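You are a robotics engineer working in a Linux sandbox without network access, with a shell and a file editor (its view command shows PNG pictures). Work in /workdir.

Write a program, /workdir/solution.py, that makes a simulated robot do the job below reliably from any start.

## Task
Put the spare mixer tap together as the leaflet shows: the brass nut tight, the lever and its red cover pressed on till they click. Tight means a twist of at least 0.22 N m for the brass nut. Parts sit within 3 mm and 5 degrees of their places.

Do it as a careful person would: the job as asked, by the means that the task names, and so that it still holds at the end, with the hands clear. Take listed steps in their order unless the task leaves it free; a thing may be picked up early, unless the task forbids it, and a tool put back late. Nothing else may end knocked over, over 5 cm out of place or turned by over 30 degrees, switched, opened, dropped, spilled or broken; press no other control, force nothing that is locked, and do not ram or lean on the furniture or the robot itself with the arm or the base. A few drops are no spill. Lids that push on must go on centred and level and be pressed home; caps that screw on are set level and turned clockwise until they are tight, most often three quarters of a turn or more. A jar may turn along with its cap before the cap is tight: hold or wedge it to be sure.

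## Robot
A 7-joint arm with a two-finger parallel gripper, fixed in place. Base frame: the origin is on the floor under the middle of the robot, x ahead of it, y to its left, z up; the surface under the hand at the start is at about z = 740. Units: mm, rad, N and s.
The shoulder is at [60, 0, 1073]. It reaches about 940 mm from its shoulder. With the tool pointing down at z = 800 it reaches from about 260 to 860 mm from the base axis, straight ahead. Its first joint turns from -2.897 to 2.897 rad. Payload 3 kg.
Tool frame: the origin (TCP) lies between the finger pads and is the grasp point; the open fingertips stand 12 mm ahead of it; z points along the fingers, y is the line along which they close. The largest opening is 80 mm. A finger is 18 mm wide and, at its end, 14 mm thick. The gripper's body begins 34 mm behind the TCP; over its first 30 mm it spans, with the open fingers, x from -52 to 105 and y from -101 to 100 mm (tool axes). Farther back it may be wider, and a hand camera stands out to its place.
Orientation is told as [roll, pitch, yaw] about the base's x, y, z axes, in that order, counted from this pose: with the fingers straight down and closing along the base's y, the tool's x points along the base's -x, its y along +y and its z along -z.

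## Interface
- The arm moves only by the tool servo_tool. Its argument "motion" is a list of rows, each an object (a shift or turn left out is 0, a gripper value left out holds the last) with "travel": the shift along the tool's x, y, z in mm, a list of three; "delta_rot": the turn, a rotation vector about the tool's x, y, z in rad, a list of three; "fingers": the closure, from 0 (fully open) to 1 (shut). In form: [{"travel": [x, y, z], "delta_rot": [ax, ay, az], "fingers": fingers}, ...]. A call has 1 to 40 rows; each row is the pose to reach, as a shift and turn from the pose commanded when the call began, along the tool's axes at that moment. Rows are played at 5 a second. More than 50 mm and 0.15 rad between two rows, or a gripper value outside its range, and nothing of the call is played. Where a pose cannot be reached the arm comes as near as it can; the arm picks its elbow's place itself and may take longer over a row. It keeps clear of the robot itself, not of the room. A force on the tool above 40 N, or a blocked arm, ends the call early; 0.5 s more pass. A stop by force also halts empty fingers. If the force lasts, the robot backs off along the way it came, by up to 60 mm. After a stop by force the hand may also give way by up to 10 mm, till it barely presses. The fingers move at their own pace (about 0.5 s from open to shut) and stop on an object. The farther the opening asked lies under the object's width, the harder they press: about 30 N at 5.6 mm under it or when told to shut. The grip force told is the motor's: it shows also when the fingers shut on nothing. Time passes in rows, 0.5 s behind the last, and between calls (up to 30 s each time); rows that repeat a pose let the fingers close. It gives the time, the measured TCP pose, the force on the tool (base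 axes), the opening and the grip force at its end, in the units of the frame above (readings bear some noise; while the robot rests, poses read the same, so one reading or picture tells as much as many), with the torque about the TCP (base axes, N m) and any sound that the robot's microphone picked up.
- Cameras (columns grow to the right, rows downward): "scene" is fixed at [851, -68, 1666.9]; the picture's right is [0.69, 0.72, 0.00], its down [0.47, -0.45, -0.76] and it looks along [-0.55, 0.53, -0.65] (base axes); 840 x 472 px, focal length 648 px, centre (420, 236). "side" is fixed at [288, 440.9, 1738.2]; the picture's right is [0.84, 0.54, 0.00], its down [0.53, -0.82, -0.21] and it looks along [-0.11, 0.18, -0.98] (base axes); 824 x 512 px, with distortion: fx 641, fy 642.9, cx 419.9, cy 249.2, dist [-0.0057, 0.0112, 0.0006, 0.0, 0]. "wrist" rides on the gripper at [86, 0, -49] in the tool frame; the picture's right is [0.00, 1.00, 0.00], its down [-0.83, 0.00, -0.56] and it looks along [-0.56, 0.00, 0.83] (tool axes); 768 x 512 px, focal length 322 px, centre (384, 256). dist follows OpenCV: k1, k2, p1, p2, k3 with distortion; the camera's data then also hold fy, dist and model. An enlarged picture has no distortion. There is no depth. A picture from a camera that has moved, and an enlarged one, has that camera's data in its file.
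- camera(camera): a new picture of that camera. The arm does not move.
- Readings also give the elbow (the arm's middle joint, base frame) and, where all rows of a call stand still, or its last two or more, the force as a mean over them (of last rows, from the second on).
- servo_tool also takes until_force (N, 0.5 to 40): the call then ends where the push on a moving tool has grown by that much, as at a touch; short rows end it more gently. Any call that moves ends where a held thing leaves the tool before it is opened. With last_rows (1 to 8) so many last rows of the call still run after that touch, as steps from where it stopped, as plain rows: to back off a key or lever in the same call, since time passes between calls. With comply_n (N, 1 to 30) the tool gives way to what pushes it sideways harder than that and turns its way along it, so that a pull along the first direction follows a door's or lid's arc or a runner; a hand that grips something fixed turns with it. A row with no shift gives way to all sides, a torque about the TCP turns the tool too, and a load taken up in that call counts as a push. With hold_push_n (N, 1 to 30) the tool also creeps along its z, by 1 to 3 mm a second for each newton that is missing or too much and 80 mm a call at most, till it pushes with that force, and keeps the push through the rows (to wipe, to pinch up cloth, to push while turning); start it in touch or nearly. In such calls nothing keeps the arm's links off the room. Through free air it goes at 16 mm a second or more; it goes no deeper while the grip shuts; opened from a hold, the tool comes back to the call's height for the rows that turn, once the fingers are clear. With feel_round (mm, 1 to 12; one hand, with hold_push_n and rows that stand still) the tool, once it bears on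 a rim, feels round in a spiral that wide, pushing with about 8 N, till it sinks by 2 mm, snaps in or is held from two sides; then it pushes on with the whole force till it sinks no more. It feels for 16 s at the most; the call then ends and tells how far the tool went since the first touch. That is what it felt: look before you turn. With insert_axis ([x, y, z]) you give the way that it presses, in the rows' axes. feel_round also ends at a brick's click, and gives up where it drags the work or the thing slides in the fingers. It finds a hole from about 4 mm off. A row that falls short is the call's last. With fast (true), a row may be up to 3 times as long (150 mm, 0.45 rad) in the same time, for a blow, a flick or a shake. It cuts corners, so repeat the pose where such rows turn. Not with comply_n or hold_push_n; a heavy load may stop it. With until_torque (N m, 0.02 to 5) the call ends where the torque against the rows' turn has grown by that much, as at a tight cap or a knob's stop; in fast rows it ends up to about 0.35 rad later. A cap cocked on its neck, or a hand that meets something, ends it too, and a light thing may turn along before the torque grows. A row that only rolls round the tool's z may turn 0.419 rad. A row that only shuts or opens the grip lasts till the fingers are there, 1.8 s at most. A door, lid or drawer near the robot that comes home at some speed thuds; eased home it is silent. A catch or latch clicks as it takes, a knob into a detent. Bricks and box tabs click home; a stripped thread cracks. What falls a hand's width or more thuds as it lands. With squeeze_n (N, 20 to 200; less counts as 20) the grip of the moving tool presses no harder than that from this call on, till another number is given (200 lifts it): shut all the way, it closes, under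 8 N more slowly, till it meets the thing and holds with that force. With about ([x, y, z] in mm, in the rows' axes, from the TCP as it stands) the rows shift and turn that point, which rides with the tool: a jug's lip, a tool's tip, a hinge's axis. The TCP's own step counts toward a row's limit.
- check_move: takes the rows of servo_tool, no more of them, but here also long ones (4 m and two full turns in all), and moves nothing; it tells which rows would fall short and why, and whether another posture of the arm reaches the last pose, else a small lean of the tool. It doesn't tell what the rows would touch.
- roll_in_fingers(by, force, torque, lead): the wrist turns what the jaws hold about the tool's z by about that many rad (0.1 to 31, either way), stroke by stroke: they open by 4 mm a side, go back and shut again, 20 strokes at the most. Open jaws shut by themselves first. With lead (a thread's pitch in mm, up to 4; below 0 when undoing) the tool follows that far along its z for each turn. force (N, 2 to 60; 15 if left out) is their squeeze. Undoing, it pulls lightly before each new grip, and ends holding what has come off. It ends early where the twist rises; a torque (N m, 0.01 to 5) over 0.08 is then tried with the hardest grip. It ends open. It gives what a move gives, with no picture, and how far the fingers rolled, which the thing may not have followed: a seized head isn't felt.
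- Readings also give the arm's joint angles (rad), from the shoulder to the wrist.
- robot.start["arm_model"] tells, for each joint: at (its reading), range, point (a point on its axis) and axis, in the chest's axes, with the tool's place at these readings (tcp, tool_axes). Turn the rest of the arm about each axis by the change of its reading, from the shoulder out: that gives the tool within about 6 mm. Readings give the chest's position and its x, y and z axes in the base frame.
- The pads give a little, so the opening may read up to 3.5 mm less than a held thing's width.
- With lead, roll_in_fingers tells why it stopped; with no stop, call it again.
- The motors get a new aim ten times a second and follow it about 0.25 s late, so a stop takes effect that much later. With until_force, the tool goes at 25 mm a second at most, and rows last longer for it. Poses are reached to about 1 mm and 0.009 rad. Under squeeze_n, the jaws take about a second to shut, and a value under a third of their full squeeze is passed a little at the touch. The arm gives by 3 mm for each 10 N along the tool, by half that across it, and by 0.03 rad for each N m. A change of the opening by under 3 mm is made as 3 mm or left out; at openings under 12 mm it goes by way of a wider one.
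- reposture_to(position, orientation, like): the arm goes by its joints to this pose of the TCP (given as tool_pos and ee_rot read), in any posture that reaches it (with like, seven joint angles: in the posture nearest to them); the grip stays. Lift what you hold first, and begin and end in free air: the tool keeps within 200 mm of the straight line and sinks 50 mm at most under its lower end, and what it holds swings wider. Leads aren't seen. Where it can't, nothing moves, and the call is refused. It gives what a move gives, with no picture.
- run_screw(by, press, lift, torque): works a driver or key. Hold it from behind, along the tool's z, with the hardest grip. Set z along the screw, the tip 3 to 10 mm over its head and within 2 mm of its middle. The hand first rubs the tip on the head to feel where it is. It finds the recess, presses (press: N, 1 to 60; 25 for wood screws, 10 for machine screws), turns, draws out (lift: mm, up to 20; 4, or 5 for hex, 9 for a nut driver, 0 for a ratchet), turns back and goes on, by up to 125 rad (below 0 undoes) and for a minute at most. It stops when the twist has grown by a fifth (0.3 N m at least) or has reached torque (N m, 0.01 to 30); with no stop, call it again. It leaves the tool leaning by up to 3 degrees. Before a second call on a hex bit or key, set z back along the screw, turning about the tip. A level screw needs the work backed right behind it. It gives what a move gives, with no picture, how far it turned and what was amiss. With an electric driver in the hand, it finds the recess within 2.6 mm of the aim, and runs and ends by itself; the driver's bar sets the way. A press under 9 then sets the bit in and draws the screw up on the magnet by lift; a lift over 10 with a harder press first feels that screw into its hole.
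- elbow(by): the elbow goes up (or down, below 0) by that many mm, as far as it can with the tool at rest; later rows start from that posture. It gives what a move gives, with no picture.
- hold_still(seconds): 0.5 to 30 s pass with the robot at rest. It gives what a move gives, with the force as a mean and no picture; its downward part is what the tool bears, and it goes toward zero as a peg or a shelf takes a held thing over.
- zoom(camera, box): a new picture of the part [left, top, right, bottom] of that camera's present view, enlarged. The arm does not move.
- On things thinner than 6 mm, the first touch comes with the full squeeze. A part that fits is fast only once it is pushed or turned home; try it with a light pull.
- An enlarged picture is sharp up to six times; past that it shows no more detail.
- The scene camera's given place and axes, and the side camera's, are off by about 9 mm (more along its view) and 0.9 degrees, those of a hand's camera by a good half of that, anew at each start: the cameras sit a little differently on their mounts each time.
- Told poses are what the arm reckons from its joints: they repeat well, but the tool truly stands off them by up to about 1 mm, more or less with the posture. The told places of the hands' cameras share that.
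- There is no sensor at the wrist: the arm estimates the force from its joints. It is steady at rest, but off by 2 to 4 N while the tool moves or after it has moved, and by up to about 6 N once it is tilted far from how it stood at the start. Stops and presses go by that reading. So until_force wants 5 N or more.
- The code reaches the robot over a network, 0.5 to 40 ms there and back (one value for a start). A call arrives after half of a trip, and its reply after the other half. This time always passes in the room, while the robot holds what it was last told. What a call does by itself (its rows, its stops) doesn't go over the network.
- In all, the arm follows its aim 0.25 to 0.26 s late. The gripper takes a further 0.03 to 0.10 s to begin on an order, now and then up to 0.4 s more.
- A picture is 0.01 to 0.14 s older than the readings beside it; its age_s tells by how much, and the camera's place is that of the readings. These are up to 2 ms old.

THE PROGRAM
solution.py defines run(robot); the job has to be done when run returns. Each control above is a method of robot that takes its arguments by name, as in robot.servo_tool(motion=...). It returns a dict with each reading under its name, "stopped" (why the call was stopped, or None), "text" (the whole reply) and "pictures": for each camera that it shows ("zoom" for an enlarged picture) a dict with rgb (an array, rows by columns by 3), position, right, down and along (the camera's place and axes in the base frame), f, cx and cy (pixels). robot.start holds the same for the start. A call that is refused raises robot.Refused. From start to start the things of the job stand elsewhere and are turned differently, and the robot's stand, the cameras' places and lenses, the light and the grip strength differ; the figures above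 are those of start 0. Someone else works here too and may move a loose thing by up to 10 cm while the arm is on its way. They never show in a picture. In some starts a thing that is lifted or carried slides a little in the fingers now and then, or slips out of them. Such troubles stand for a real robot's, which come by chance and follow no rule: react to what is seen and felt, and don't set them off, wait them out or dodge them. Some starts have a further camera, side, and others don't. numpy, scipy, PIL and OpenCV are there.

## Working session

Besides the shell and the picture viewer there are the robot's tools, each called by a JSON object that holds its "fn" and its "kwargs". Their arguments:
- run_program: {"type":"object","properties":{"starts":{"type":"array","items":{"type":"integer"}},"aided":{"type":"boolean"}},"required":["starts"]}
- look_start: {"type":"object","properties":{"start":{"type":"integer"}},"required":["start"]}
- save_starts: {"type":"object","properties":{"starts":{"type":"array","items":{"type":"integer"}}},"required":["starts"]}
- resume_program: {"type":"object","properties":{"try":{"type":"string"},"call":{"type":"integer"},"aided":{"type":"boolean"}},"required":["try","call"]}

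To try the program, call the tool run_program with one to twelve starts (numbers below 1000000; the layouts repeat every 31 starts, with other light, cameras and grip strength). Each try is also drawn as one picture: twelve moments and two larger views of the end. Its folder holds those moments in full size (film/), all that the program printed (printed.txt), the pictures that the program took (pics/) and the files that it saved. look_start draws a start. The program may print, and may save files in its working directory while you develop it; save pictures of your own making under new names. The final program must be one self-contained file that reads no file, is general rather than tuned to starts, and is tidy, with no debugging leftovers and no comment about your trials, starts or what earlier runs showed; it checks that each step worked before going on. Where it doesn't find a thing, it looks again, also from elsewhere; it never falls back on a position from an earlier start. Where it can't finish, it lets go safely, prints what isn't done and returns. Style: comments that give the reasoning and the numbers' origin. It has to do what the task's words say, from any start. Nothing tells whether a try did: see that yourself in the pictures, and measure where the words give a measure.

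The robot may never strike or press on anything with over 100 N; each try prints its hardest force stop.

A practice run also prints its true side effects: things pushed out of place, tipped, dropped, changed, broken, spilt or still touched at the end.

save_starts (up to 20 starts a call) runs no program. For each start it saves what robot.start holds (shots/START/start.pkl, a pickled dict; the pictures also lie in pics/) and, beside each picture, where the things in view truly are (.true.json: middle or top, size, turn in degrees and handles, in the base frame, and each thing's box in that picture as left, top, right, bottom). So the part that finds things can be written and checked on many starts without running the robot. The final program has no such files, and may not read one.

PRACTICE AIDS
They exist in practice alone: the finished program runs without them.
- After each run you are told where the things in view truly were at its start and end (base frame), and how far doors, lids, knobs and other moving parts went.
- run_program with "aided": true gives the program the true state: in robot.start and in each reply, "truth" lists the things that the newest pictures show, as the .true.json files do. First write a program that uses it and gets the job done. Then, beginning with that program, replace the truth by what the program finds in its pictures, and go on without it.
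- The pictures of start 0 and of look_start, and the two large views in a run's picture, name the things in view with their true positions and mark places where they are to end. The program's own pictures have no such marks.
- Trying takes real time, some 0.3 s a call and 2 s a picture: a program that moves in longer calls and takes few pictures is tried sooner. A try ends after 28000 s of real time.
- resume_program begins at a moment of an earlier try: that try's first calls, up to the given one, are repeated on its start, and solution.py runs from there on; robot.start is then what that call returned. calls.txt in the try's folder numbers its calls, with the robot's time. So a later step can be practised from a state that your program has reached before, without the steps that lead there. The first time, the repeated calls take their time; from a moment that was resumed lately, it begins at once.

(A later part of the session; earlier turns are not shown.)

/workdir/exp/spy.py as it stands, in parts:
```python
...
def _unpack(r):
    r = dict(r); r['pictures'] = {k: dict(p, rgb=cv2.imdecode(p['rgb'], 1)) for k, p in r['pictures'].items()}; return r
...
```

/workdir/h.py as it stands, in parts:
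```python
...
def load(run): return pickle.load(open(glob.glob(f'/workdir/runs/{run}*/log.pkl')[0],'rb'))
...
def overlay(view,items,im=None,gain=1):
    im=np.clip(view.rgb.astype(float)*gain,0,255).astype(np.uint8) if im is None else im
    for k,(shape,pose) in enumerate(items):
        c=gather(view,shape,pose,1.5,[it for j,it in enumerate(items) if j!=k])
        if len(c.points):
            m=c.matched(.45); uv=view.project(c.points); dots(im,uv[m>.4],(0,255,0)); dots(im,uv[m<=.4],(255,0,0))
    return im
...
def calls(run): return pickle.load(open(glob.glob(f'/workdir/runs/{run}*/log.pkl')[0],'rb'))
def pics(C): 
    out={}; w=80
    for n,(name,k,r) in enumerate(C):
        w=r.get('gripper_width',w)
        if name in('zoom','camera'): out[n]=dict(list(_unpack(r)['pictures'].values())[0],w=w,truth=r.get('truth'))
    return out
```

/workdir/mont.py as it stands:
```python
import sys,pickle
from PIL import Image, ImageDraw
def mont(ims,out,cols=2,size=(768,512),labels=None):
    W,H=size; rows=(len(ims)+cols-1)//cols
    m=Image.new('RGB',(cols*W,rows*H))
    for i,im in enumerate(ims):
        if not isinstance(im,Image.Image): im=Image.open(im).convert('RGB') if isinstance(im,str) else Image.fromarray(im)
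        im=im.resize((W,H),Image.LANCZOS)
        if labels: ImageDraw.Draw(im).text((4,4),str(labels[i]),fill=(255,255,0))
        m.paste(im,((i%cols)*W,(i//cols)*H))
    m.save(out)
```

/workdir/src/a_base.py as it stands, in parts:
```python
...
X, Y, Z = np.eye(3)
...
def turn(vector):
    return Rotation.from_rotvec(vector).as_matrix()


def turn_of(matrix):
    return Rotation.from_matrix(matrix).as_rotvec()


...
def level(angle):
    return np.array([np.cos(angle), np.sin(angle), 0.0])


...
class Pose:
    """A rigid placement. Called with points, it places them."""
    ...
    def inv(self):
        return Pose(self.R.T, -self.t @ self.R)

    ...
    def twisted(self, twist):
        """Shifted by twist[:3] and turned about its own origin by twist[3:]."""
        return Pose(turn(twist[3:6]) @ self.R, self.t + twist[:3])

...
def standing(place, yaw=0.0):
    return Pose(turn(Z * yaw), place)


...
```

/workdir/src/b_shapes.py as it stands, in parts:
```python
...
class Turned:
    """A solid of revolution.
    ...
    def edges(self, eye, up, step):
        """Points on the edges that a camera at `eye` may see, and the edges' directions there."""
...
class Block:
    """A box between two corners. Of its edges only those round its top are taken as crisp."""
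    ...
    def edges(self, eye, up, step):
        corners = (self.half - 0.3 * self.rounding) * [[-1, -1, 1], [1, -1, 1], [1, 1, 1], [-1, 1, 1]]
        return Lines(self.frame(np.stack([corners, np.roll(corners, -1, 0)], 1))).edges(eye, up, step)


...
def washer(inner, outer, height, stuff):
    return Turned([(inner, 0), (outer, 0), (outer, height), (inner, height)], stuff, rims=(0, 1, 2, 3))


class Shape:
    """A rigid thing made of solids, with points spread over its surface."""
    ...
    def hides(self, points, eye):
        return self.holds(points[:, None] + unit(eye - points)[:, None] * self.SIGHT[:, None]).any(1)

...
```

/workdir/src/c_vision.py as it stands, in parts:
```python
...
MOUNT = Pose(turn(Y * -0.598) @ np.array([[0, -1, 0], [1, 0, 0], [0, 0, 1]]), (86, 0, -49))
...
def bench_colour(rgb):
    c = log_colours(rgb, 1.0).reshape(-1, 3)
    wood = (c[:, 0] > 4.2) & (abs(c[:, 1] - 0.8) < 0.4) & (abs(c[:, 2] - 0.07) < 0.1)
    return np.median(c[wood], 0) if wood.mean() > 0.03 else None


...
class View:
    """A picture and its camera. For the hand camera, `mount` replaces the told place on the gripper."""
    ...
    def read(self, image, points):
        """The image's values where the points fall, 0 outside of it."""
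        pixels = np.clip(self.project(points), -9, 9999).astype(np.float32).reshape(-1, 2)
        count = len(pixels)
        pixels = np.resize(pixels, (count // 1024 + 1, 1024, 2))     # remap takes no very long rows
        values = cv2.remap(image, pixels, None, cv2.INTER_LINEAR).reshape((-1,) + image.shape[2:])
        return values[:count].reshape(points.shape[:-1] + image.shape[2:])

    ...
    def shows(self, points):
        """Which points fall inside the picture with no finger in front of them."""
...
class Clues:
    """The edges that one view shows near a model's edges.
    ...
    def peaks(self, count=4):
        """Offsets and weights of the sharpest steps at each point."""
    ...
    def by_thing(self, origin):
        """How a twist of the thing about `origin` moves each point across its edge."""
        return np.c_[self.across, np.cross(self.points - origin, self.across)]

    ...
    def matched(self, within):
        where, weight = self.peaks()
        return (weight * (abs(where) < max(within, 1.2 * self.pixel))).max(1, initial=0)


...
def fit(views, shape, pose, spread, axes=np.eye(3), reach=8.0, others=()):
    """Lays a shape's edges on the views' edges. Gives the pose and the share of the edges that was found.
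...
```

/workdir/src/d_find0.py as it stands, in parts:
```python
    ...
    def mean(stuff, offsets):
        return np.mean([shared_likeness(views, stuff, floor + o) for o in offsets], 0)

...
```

View /workdir/pics/a.png

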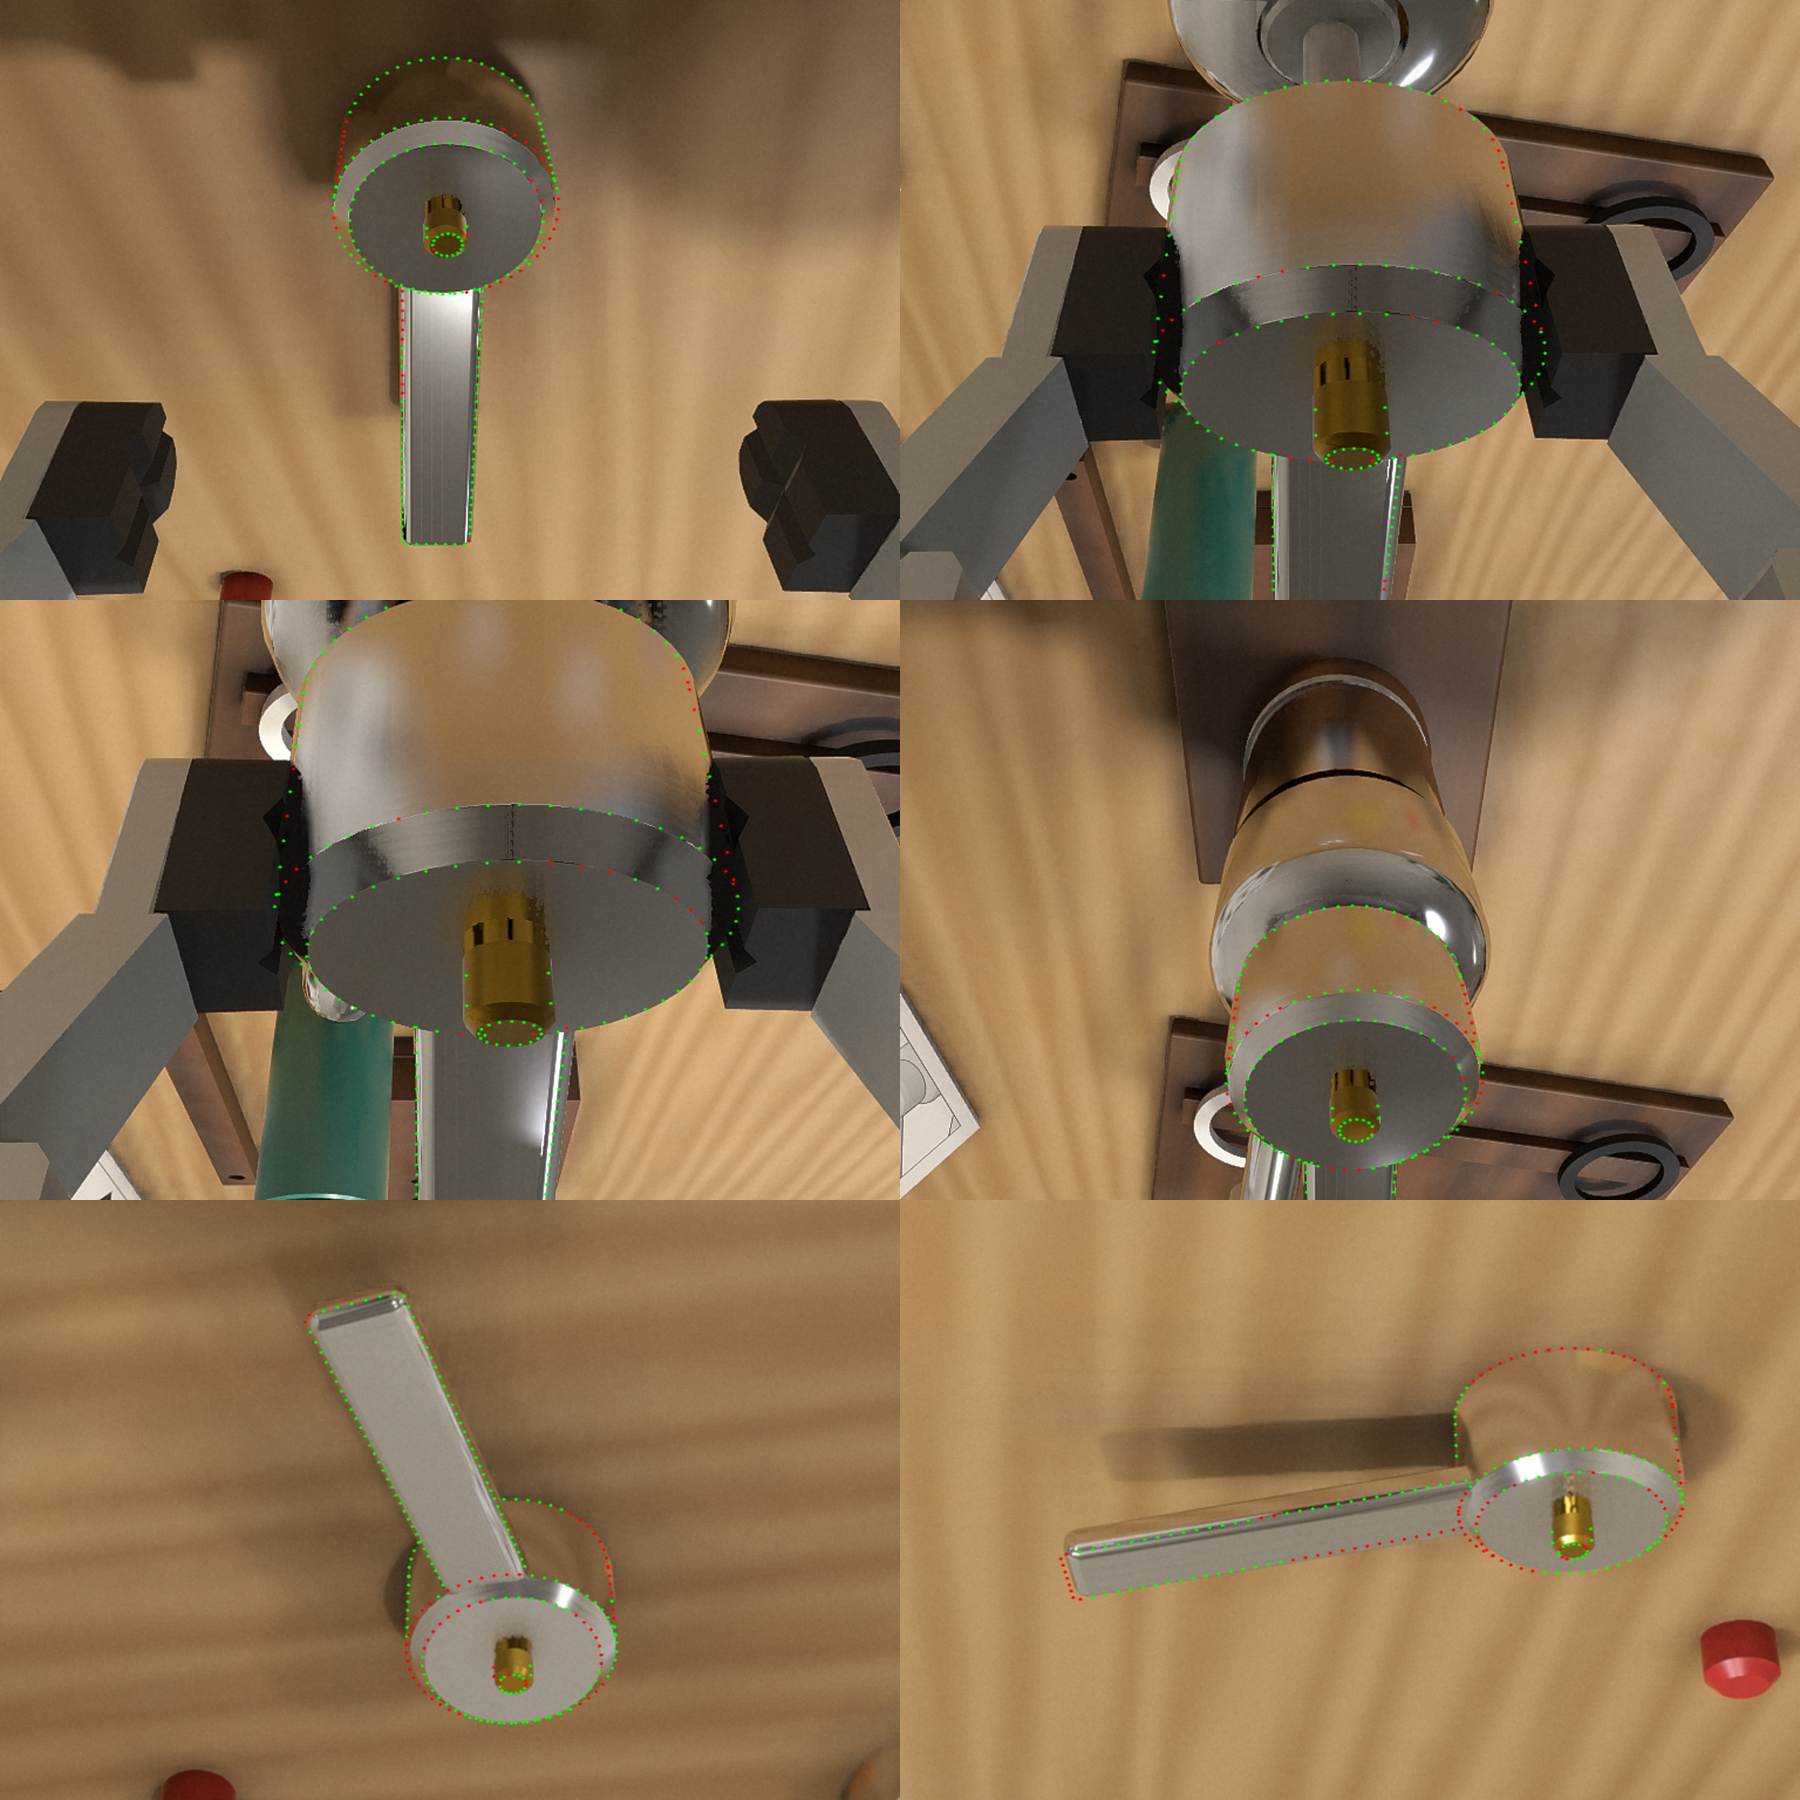

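```bash
cd /workdir; cat > refine.py <<'E'
exec(open('h.py').read())
def refine(make,G,obs,sig=1.0,rounds=(1.5,1.2,1,.8,.8)):
    """obs: list of [view,pose,spread,axes]"""
    names=list(G); g0=np.array(list(G.values()),float); g=g0.copy(); n=len(g)
    base=[o[1] for o in obs]
    sh=make(dict(zip(names,g)))
    for o in obs: o[1]=fit([o[0]],sh,o[1],o[2],axes=o[3],reach=5)[0]
    for reach in rounds:
        sh=make(dict(zip(names,g))); shs=[make(dict(zip(names,g+.004*(np.arange(n)==i)))) for i in range(n)]
        N=n+6*len(obs); H=np.zeros((N,N)); b=np.zeros(N); H[:n,:n]=np.eye(n)/sig**2; b[:n]=(g0-g)/sig**2; Q=[]
        for k,(v,p,sp,ax) in enumerate(obs):
            eye=p.inv()(v.camera.t); raw=lambda s:[np.vstack(x) for x in zip(*[q.edges(eye,Z@p.R,1.2) for q in s.solids])]
            P,A=raw(sh); ok=~sh.hides(P,eye)&v.shows(p(P)); c=Clues(v,p(P[ok]),A[ok]@p.R.T,reach)
            J=[]
            for s in shs:
                P2=raw(s)[0]; J.append((((P2-P)[ok]@p.R.T)*c.across).sum(1)/.004 if len(P2)==len(P) else np.zeros(ok.sum()))
            J=np.array(J).T; J[abs(J)>5]=0
            W=np.kron(np.eye(2),ax); J=np.c_[J,c.by_thing(p.t)@W]; wh,we=c.peaks(); pull=we*np.exp(-.5*(wh/(reach*.3))**2); pull/=pull.sum(1,keepdims=True)+.3
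            idx=np.r_[:n,n+6*k:n+6*k+6]; s2=.3/(reach*.3)**2
            H[np.ix_(idx,idx)]+=J.T@(J*pull.sum(1)[:,None])*s2; b[idx]+=J.T@(pull*wh).sum(1)*s2
            sp=np.maximum(sp,[.01]*3+[1e-4]*3); off=W.T@np.r_[p.t-base[k].t,turn_of(p.R@base[k].R.T)]
            H[idx[n:],idx[n:]]+=1/sp**2; b[idx[n:]]-=off/sp**2; Q.append(c.matched(.3).mean())
        d=np.linalg.solve(H,b); g+=d[:n]
        for k,o in enumerate(obs): o[1]=o[1].twisted(np.kron(np.eye(2),o[3])@d[n+6*k:n+6*k+6])
    print({a:round(float(x),2) for a,x in zip(names,g)}); print('   q',np.round(Q,2))
    for k,o in enumerate(obs): print('   ',o[3].T@(o[1].t-base[k].t),o[3].T@turn_of(o[1].R@base[k].R.T)*57.3)
    sh=make(dict(zip(names,g))); return [overlay(o[0],[(sh,o[1])]) for o in obs]
C=calls('008'); P=pics(C); bench=bench_colour(_unpack(C[0][2])['pictures']['wrist']['rgb']); m8=Pose(*pickle.load(open('m8.pkl','rb')))
m9=MOUNT@Pose(turn(np.array([1.13,-3.75,4.24])/1000),[.08,.35,13.02]); m0=MOUNT@Pose(turn(np.array([2,1,10])/1000),[-1.7,.25,5.9])
L3,L4,L5=load('003'),load('004'),load('005')
V8=lambda k:View(P[k],bench,m8,P[k]['w']); V9=lambda d:View(d,bench,m9,d['w'] or 80); V0=lambda d:View(d,bench,m0,80)
def on(v,at,yaw=None,sz=.4): return [v,standing(at,yaw or 0),np.array([3,3,sz,0,0,.03*(yaw is not None)]),np.eye(3)]
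def held(v,h,yaw=None,tilt=.03): return [v,Pose(v.tool.R@np.diag([-1.,1,-1])@turn(Z*(yaw or 0)),v.tool([0,0,h])),np.array([2,.3,.5,.005,tilt,.02*(yaw is not None)]),v.tool.R]
E
cat > t21.py <<'E'
exec(open('refine.py').read())
ims=[]
print('lever')
mk=lambda g:Shape(Turned([(0,0),(g['r0'],0),(g['r1'],g['z1']),(g['r2'],g['z2']),(0,g['z2'])],'chrome',rims=(1,2,3)),
  Turned([(0,g['z2']),(g['rp'],g['z2']),(g['rp'],g['zp']-1),(g['rp']-1,g['zp']),(0,g['zp'])],'brass',rims=(1,3)),
  Block((-g['l'],-g['w'],-6.5),(0,g['w'],0),'chrome',Pose(turn(Y*g['a']/100),(-18,0,g['zb'])),rounding=2.),step=6)
ims+=refine(mk,dict(r0=21.4,r1=20.9,z1=23,r2=18.1,z2=26,rp=3.8,zp=32,l=80,w=9,a=19,zb=21),[on(V8(180),(434.3,-380,739.5),-1.775),held(V8(188),20.1,np.pi),held(V8(195),20.1,np.pi,.06),on(V8(202),(618.5,-130,876),-1.571,1),on(V9(L4[18]),(455,670.5,740),1.7),on(V9(L4[19]),(452,673,740),1.7),on(V0(L3[11]),np.array([368,798,740])+level(3.09)*38,3.09)])[:4]
print('dome')
mk=lambda g:Shape(Turned([(26.5,0),(g['r0'],0),(g['r1'],g['z1']),(27.5,29),(24,33),(18.5,35.3),(g['rh'],g['zh']),(g['rh'],g['zi']),(22,31),(26.5,24)],'chrome',rims=(0,1,6,7)),step=6)
ims+=refine(mk,dict(r0=29,r1=28.8,z1=24,rh=12.7,zh=36,zi=33.5),[on(V8(158),(510,-83,739.6)),held(V8(169),26),on(V9(L4[20]),(258.5,767,740)),on(V9(L4[21]),(258.5,767,740)),on(V9(L5[10]),(258.5,767,740)),on(V0(L3[12]),(375,662,740))])[:4]
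print('nut')
mk=lambda g:Shape(Turned([(21,0),(g['r'],0),(g['r'],g['z']-1),(g['r2'],g['z']),(g['rh'],g['z']),(g['rh'],g['zi']),(21,g['zi'])],'brass',rims=(0,1,3,4,5)),step=6)
ims+=refine(mk,dict(r=25,z=17,r2=24.2,rh=12.4,zi=12),[on(V8(134),(593,-271.7,739.4)),held(V8(141),17.2),on(V9(L4[24]),(201,474,740)),on(V9(L4[25]),(201,474,740)),on(V9(L5[4]),(201,474,740)),held(V9(L5[5]),17)])[:2]
print('cart')
mk=lambda g:Shape(Turned([(0,0),(g['r']-1.4,0),(g['r'],g['z0']),(g['r'],g['z1']),(0,g['z1'])],'blue',rims=(2,3)),Turned([(0,g['z1']),(g['rc'],g['z1']),(g['rc'],g['z2']-1),(g['rc']-1,g['z2']),(0,g['z2'])],'white',rims=(1,2)),Turned([(0,g['z2']),(g['rs'],g['z2']),(g['rs'],g['z3']-1),(g['rs']-1,g['z3']),(0,g['z3'])],'white',rims=(1,3)),step=6)
ims+=refine(mk,dict(r=17.4,z0=1.5,z1=34,rc=11.5,z2=50,rs=4.5,z3=68),[on(V8(115),(414.2,-131.2,740.2)),held(V8(122),48.1),on(V9(L4[16]),(148,706,740)),on(V9(L4[17]),(148,706,740)),on(V9(L5[6]),(148,706,740)),on(V0(L3[10]),(468,688,740))])[:2]
mont(ims,'pics/a.png',3,(660,440))
print('cover')
mk=lambda g:Shape(Turned([(0,0),(g['r'],0),(g['r'],g['z1']),(g['r2'],g['z2']),(0,g['z2'])],'red',rims=(1,2,3)),step=6)
refine(mk,dict(r=9,z1=9.7,r2=6,z2=13),[on(V8(204),(536.2,-207.5,740)),held(V8(212),13.7),on(V9(L4[22]),(541,729,740)),on(V9(L4[23]),(541,729,740)),on(V8(226),(618.5,-130,901.5),None,1)])
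print('plinth')
mk=lambda g:Shape(Turned([(g['ri'],0),(g['r0'],0),(g['r1'],g['z']),(g['ri'],g['z'])],'chrome',rims=(0,1,2,3)),step=6)
refine(mk,dict(ri=21.3,r0=29.6,r1=28.3,z=14),[on(V8(27),(660.6,-356,739.3)),held(V8(37),15),on(V0(L3[13]),(447,564,740))])
mk=lambda g:Shape(washer(g['ri'],g['ro'],g['z'],'white'),step=6)
print('slip'); refine(mk,dict(ri=21.1,ro=28.2,z=5),[on(V8(49),(565.6,60.8,760)),held(V8(57),12.2),on(V8(92),(653.5,42.5,760))])
print('seal'); refine(mk,dict(ri=21.5,ro=28.6,z=5),[on(V8(10),(478.4,80,760)),on(V9(L5[8]),(26,542,760)),on(V0(L3[16]),(57,570,760))])
E
python t21.py
```

```text
lever
{'r0': 22.03, 'r1': 21.0, 'z1': 21.88, 'r2': 17.99, 'z2': 25.02, 'rp': 3.77, 'zp': 30.95, 'l': 79.87, 'w': 8.91, 'a': 17.94, 'zb': 20.76}
   q [0.75 0.76 0.77 0.72 0.69 0.5  0.65]
    [0.4  0.31 0.44] [ 0.   -0.    0.22]
    [ 1.11  0.11 -0.22] [-0.08  4.85  1.25]
    [ 1.08  0.13 -0.21] [-0.15  4.86  1.07]
    [ 0.03 -0.14  0.57] [-0.    0.   -0.12]
    [ 0.2   0.77 -0.03] [ 0.    0.   -0.08]
    [ 1.69  0.93 -0.62] [ 0.   -0.    0.68]
    [ 1.04 -0.51  0.19] [0.   0.   0.26]
dome
{'r0': 28.68, 'r1': 28.73, 'z1': 24.39, 'rh': 12.7, 'zh': 36.21, 'zi': 33.82}
   q [0.61 0.74 0.7  0.52 0.71 0.54]
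    [-0.57  0.26  0.13] [ 0.  0. -0.]
    [-0.01 -0.03 -0.1 ] [0.15 0.06 0.  ]
    [-0.09  0.05 -0.23] [-0. -0. -0.]
    [-0.62  1.68 -0.74] [ 0.  0. -0.]
    [ 1.09 -0.22 -0.87] [-0.  0. -0.]
    [ 0.64 -0.38 -0.47] [-0.  0. -0.]
nut
{'r': 24.84, 'z': 16.55, 'r2': 24.2, 'rh': 12.25, 'zi': 11.54}
   q [0.79 0.86 0.76 0.72 0.78 0.84]
    [-0.43  0.17  0.79] [-0. -0.  0.]
    [ 0.81  0.12 -1.32] [-0.07 -0.11  0.  ]
    [ 0.1  -0.35  0.28] [ 0. -0.  0.]
    [-1.37  1.04 -0.69] [0. 0. 0.]
    [-0.28 -0.65 -0.02] [-0.  0.  0.]
    [ 1.06 -0.02 -0.73] [ 0.15 -0.19 -0.  ]
cart
{'r': 17.41, 'z0': 0.83, 'z1': 33.6, 'rc': 11.58, 'z2': 49.72, 'rs': 4.5, 'z3': 67.76}
   q [0.82 0.85 0.82 0.83 0.77 0.77]
    [ 0.22 -0.04  0.22] [ 0.  0. -0.]
    [-0.3   0.    0.27] [0.12 1.   0.  ]
    [ 0.15  0.03 -0.1 ] [ 0. -0.  0.]
    [-1.71  1.38 -0.23] [0. 0. 0.]
    [ 0.08 -0.36 -0.24] [ 0. -0. -0.]
    [ 0.41 -0.26  0.26] [-0.  0. -0.]
cover
{'r': 8.89, 'z1': 9.79, 'r2': 5.99, 'z2': 13.01}
   q [0.85 0.91 0.85 0.85 0.86]
    [-0.18  0.09  0.25] [-0.  0. -0.]
    [-0.27  0.12 -0.34] [0.03 0.24 0.  ]
    [-0.05 -0.24 -0.03] [0. 0. 0.]
    [-1.28  1.66 -0.2 ] [-0.  0.  0.]
    [ 0.07 -0.67  0.01] [0. 0. 0.]
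plinth
{'ri': 21.28, 'r0': 29.85, 'r1': 28.09, 'z': 13.22}
   q [0.84 0.72 0.8 ]
    [-0.07 -0.03  0.78] [-0. -0.  0.]
    [-0.22  0.13 -1.  ] [-0.05 -0.28  0.  ]
    [ 0.28  0.78 -0.52] [-0. -0.  0.]
slip
{'ri': 21.1, 'ro': 28.11, 'z': 5.01}
   q [0.94 0.81 0.93]
    [-0.03 -0.17  0.45] [-0.  0. -0.]
    [ 0.26  0.08 -0.25] [-0.01  0.15  0.  ]
    [-0.06 -0.16  0.56] [-0.  0. -0.]
seal
{'ri': 21.25, 'ro': 28.39, 'z': 4.74}
   q [0.83 0.82 0.79]
    [-0.06 -0.71  0.26] [-0.  0. -0.]
    [ 0.55 -0.62 -0.  ] [0. 0. 0.]
    [ 0.53  0.31 -0.13] [ 0. -0.  0.]
```

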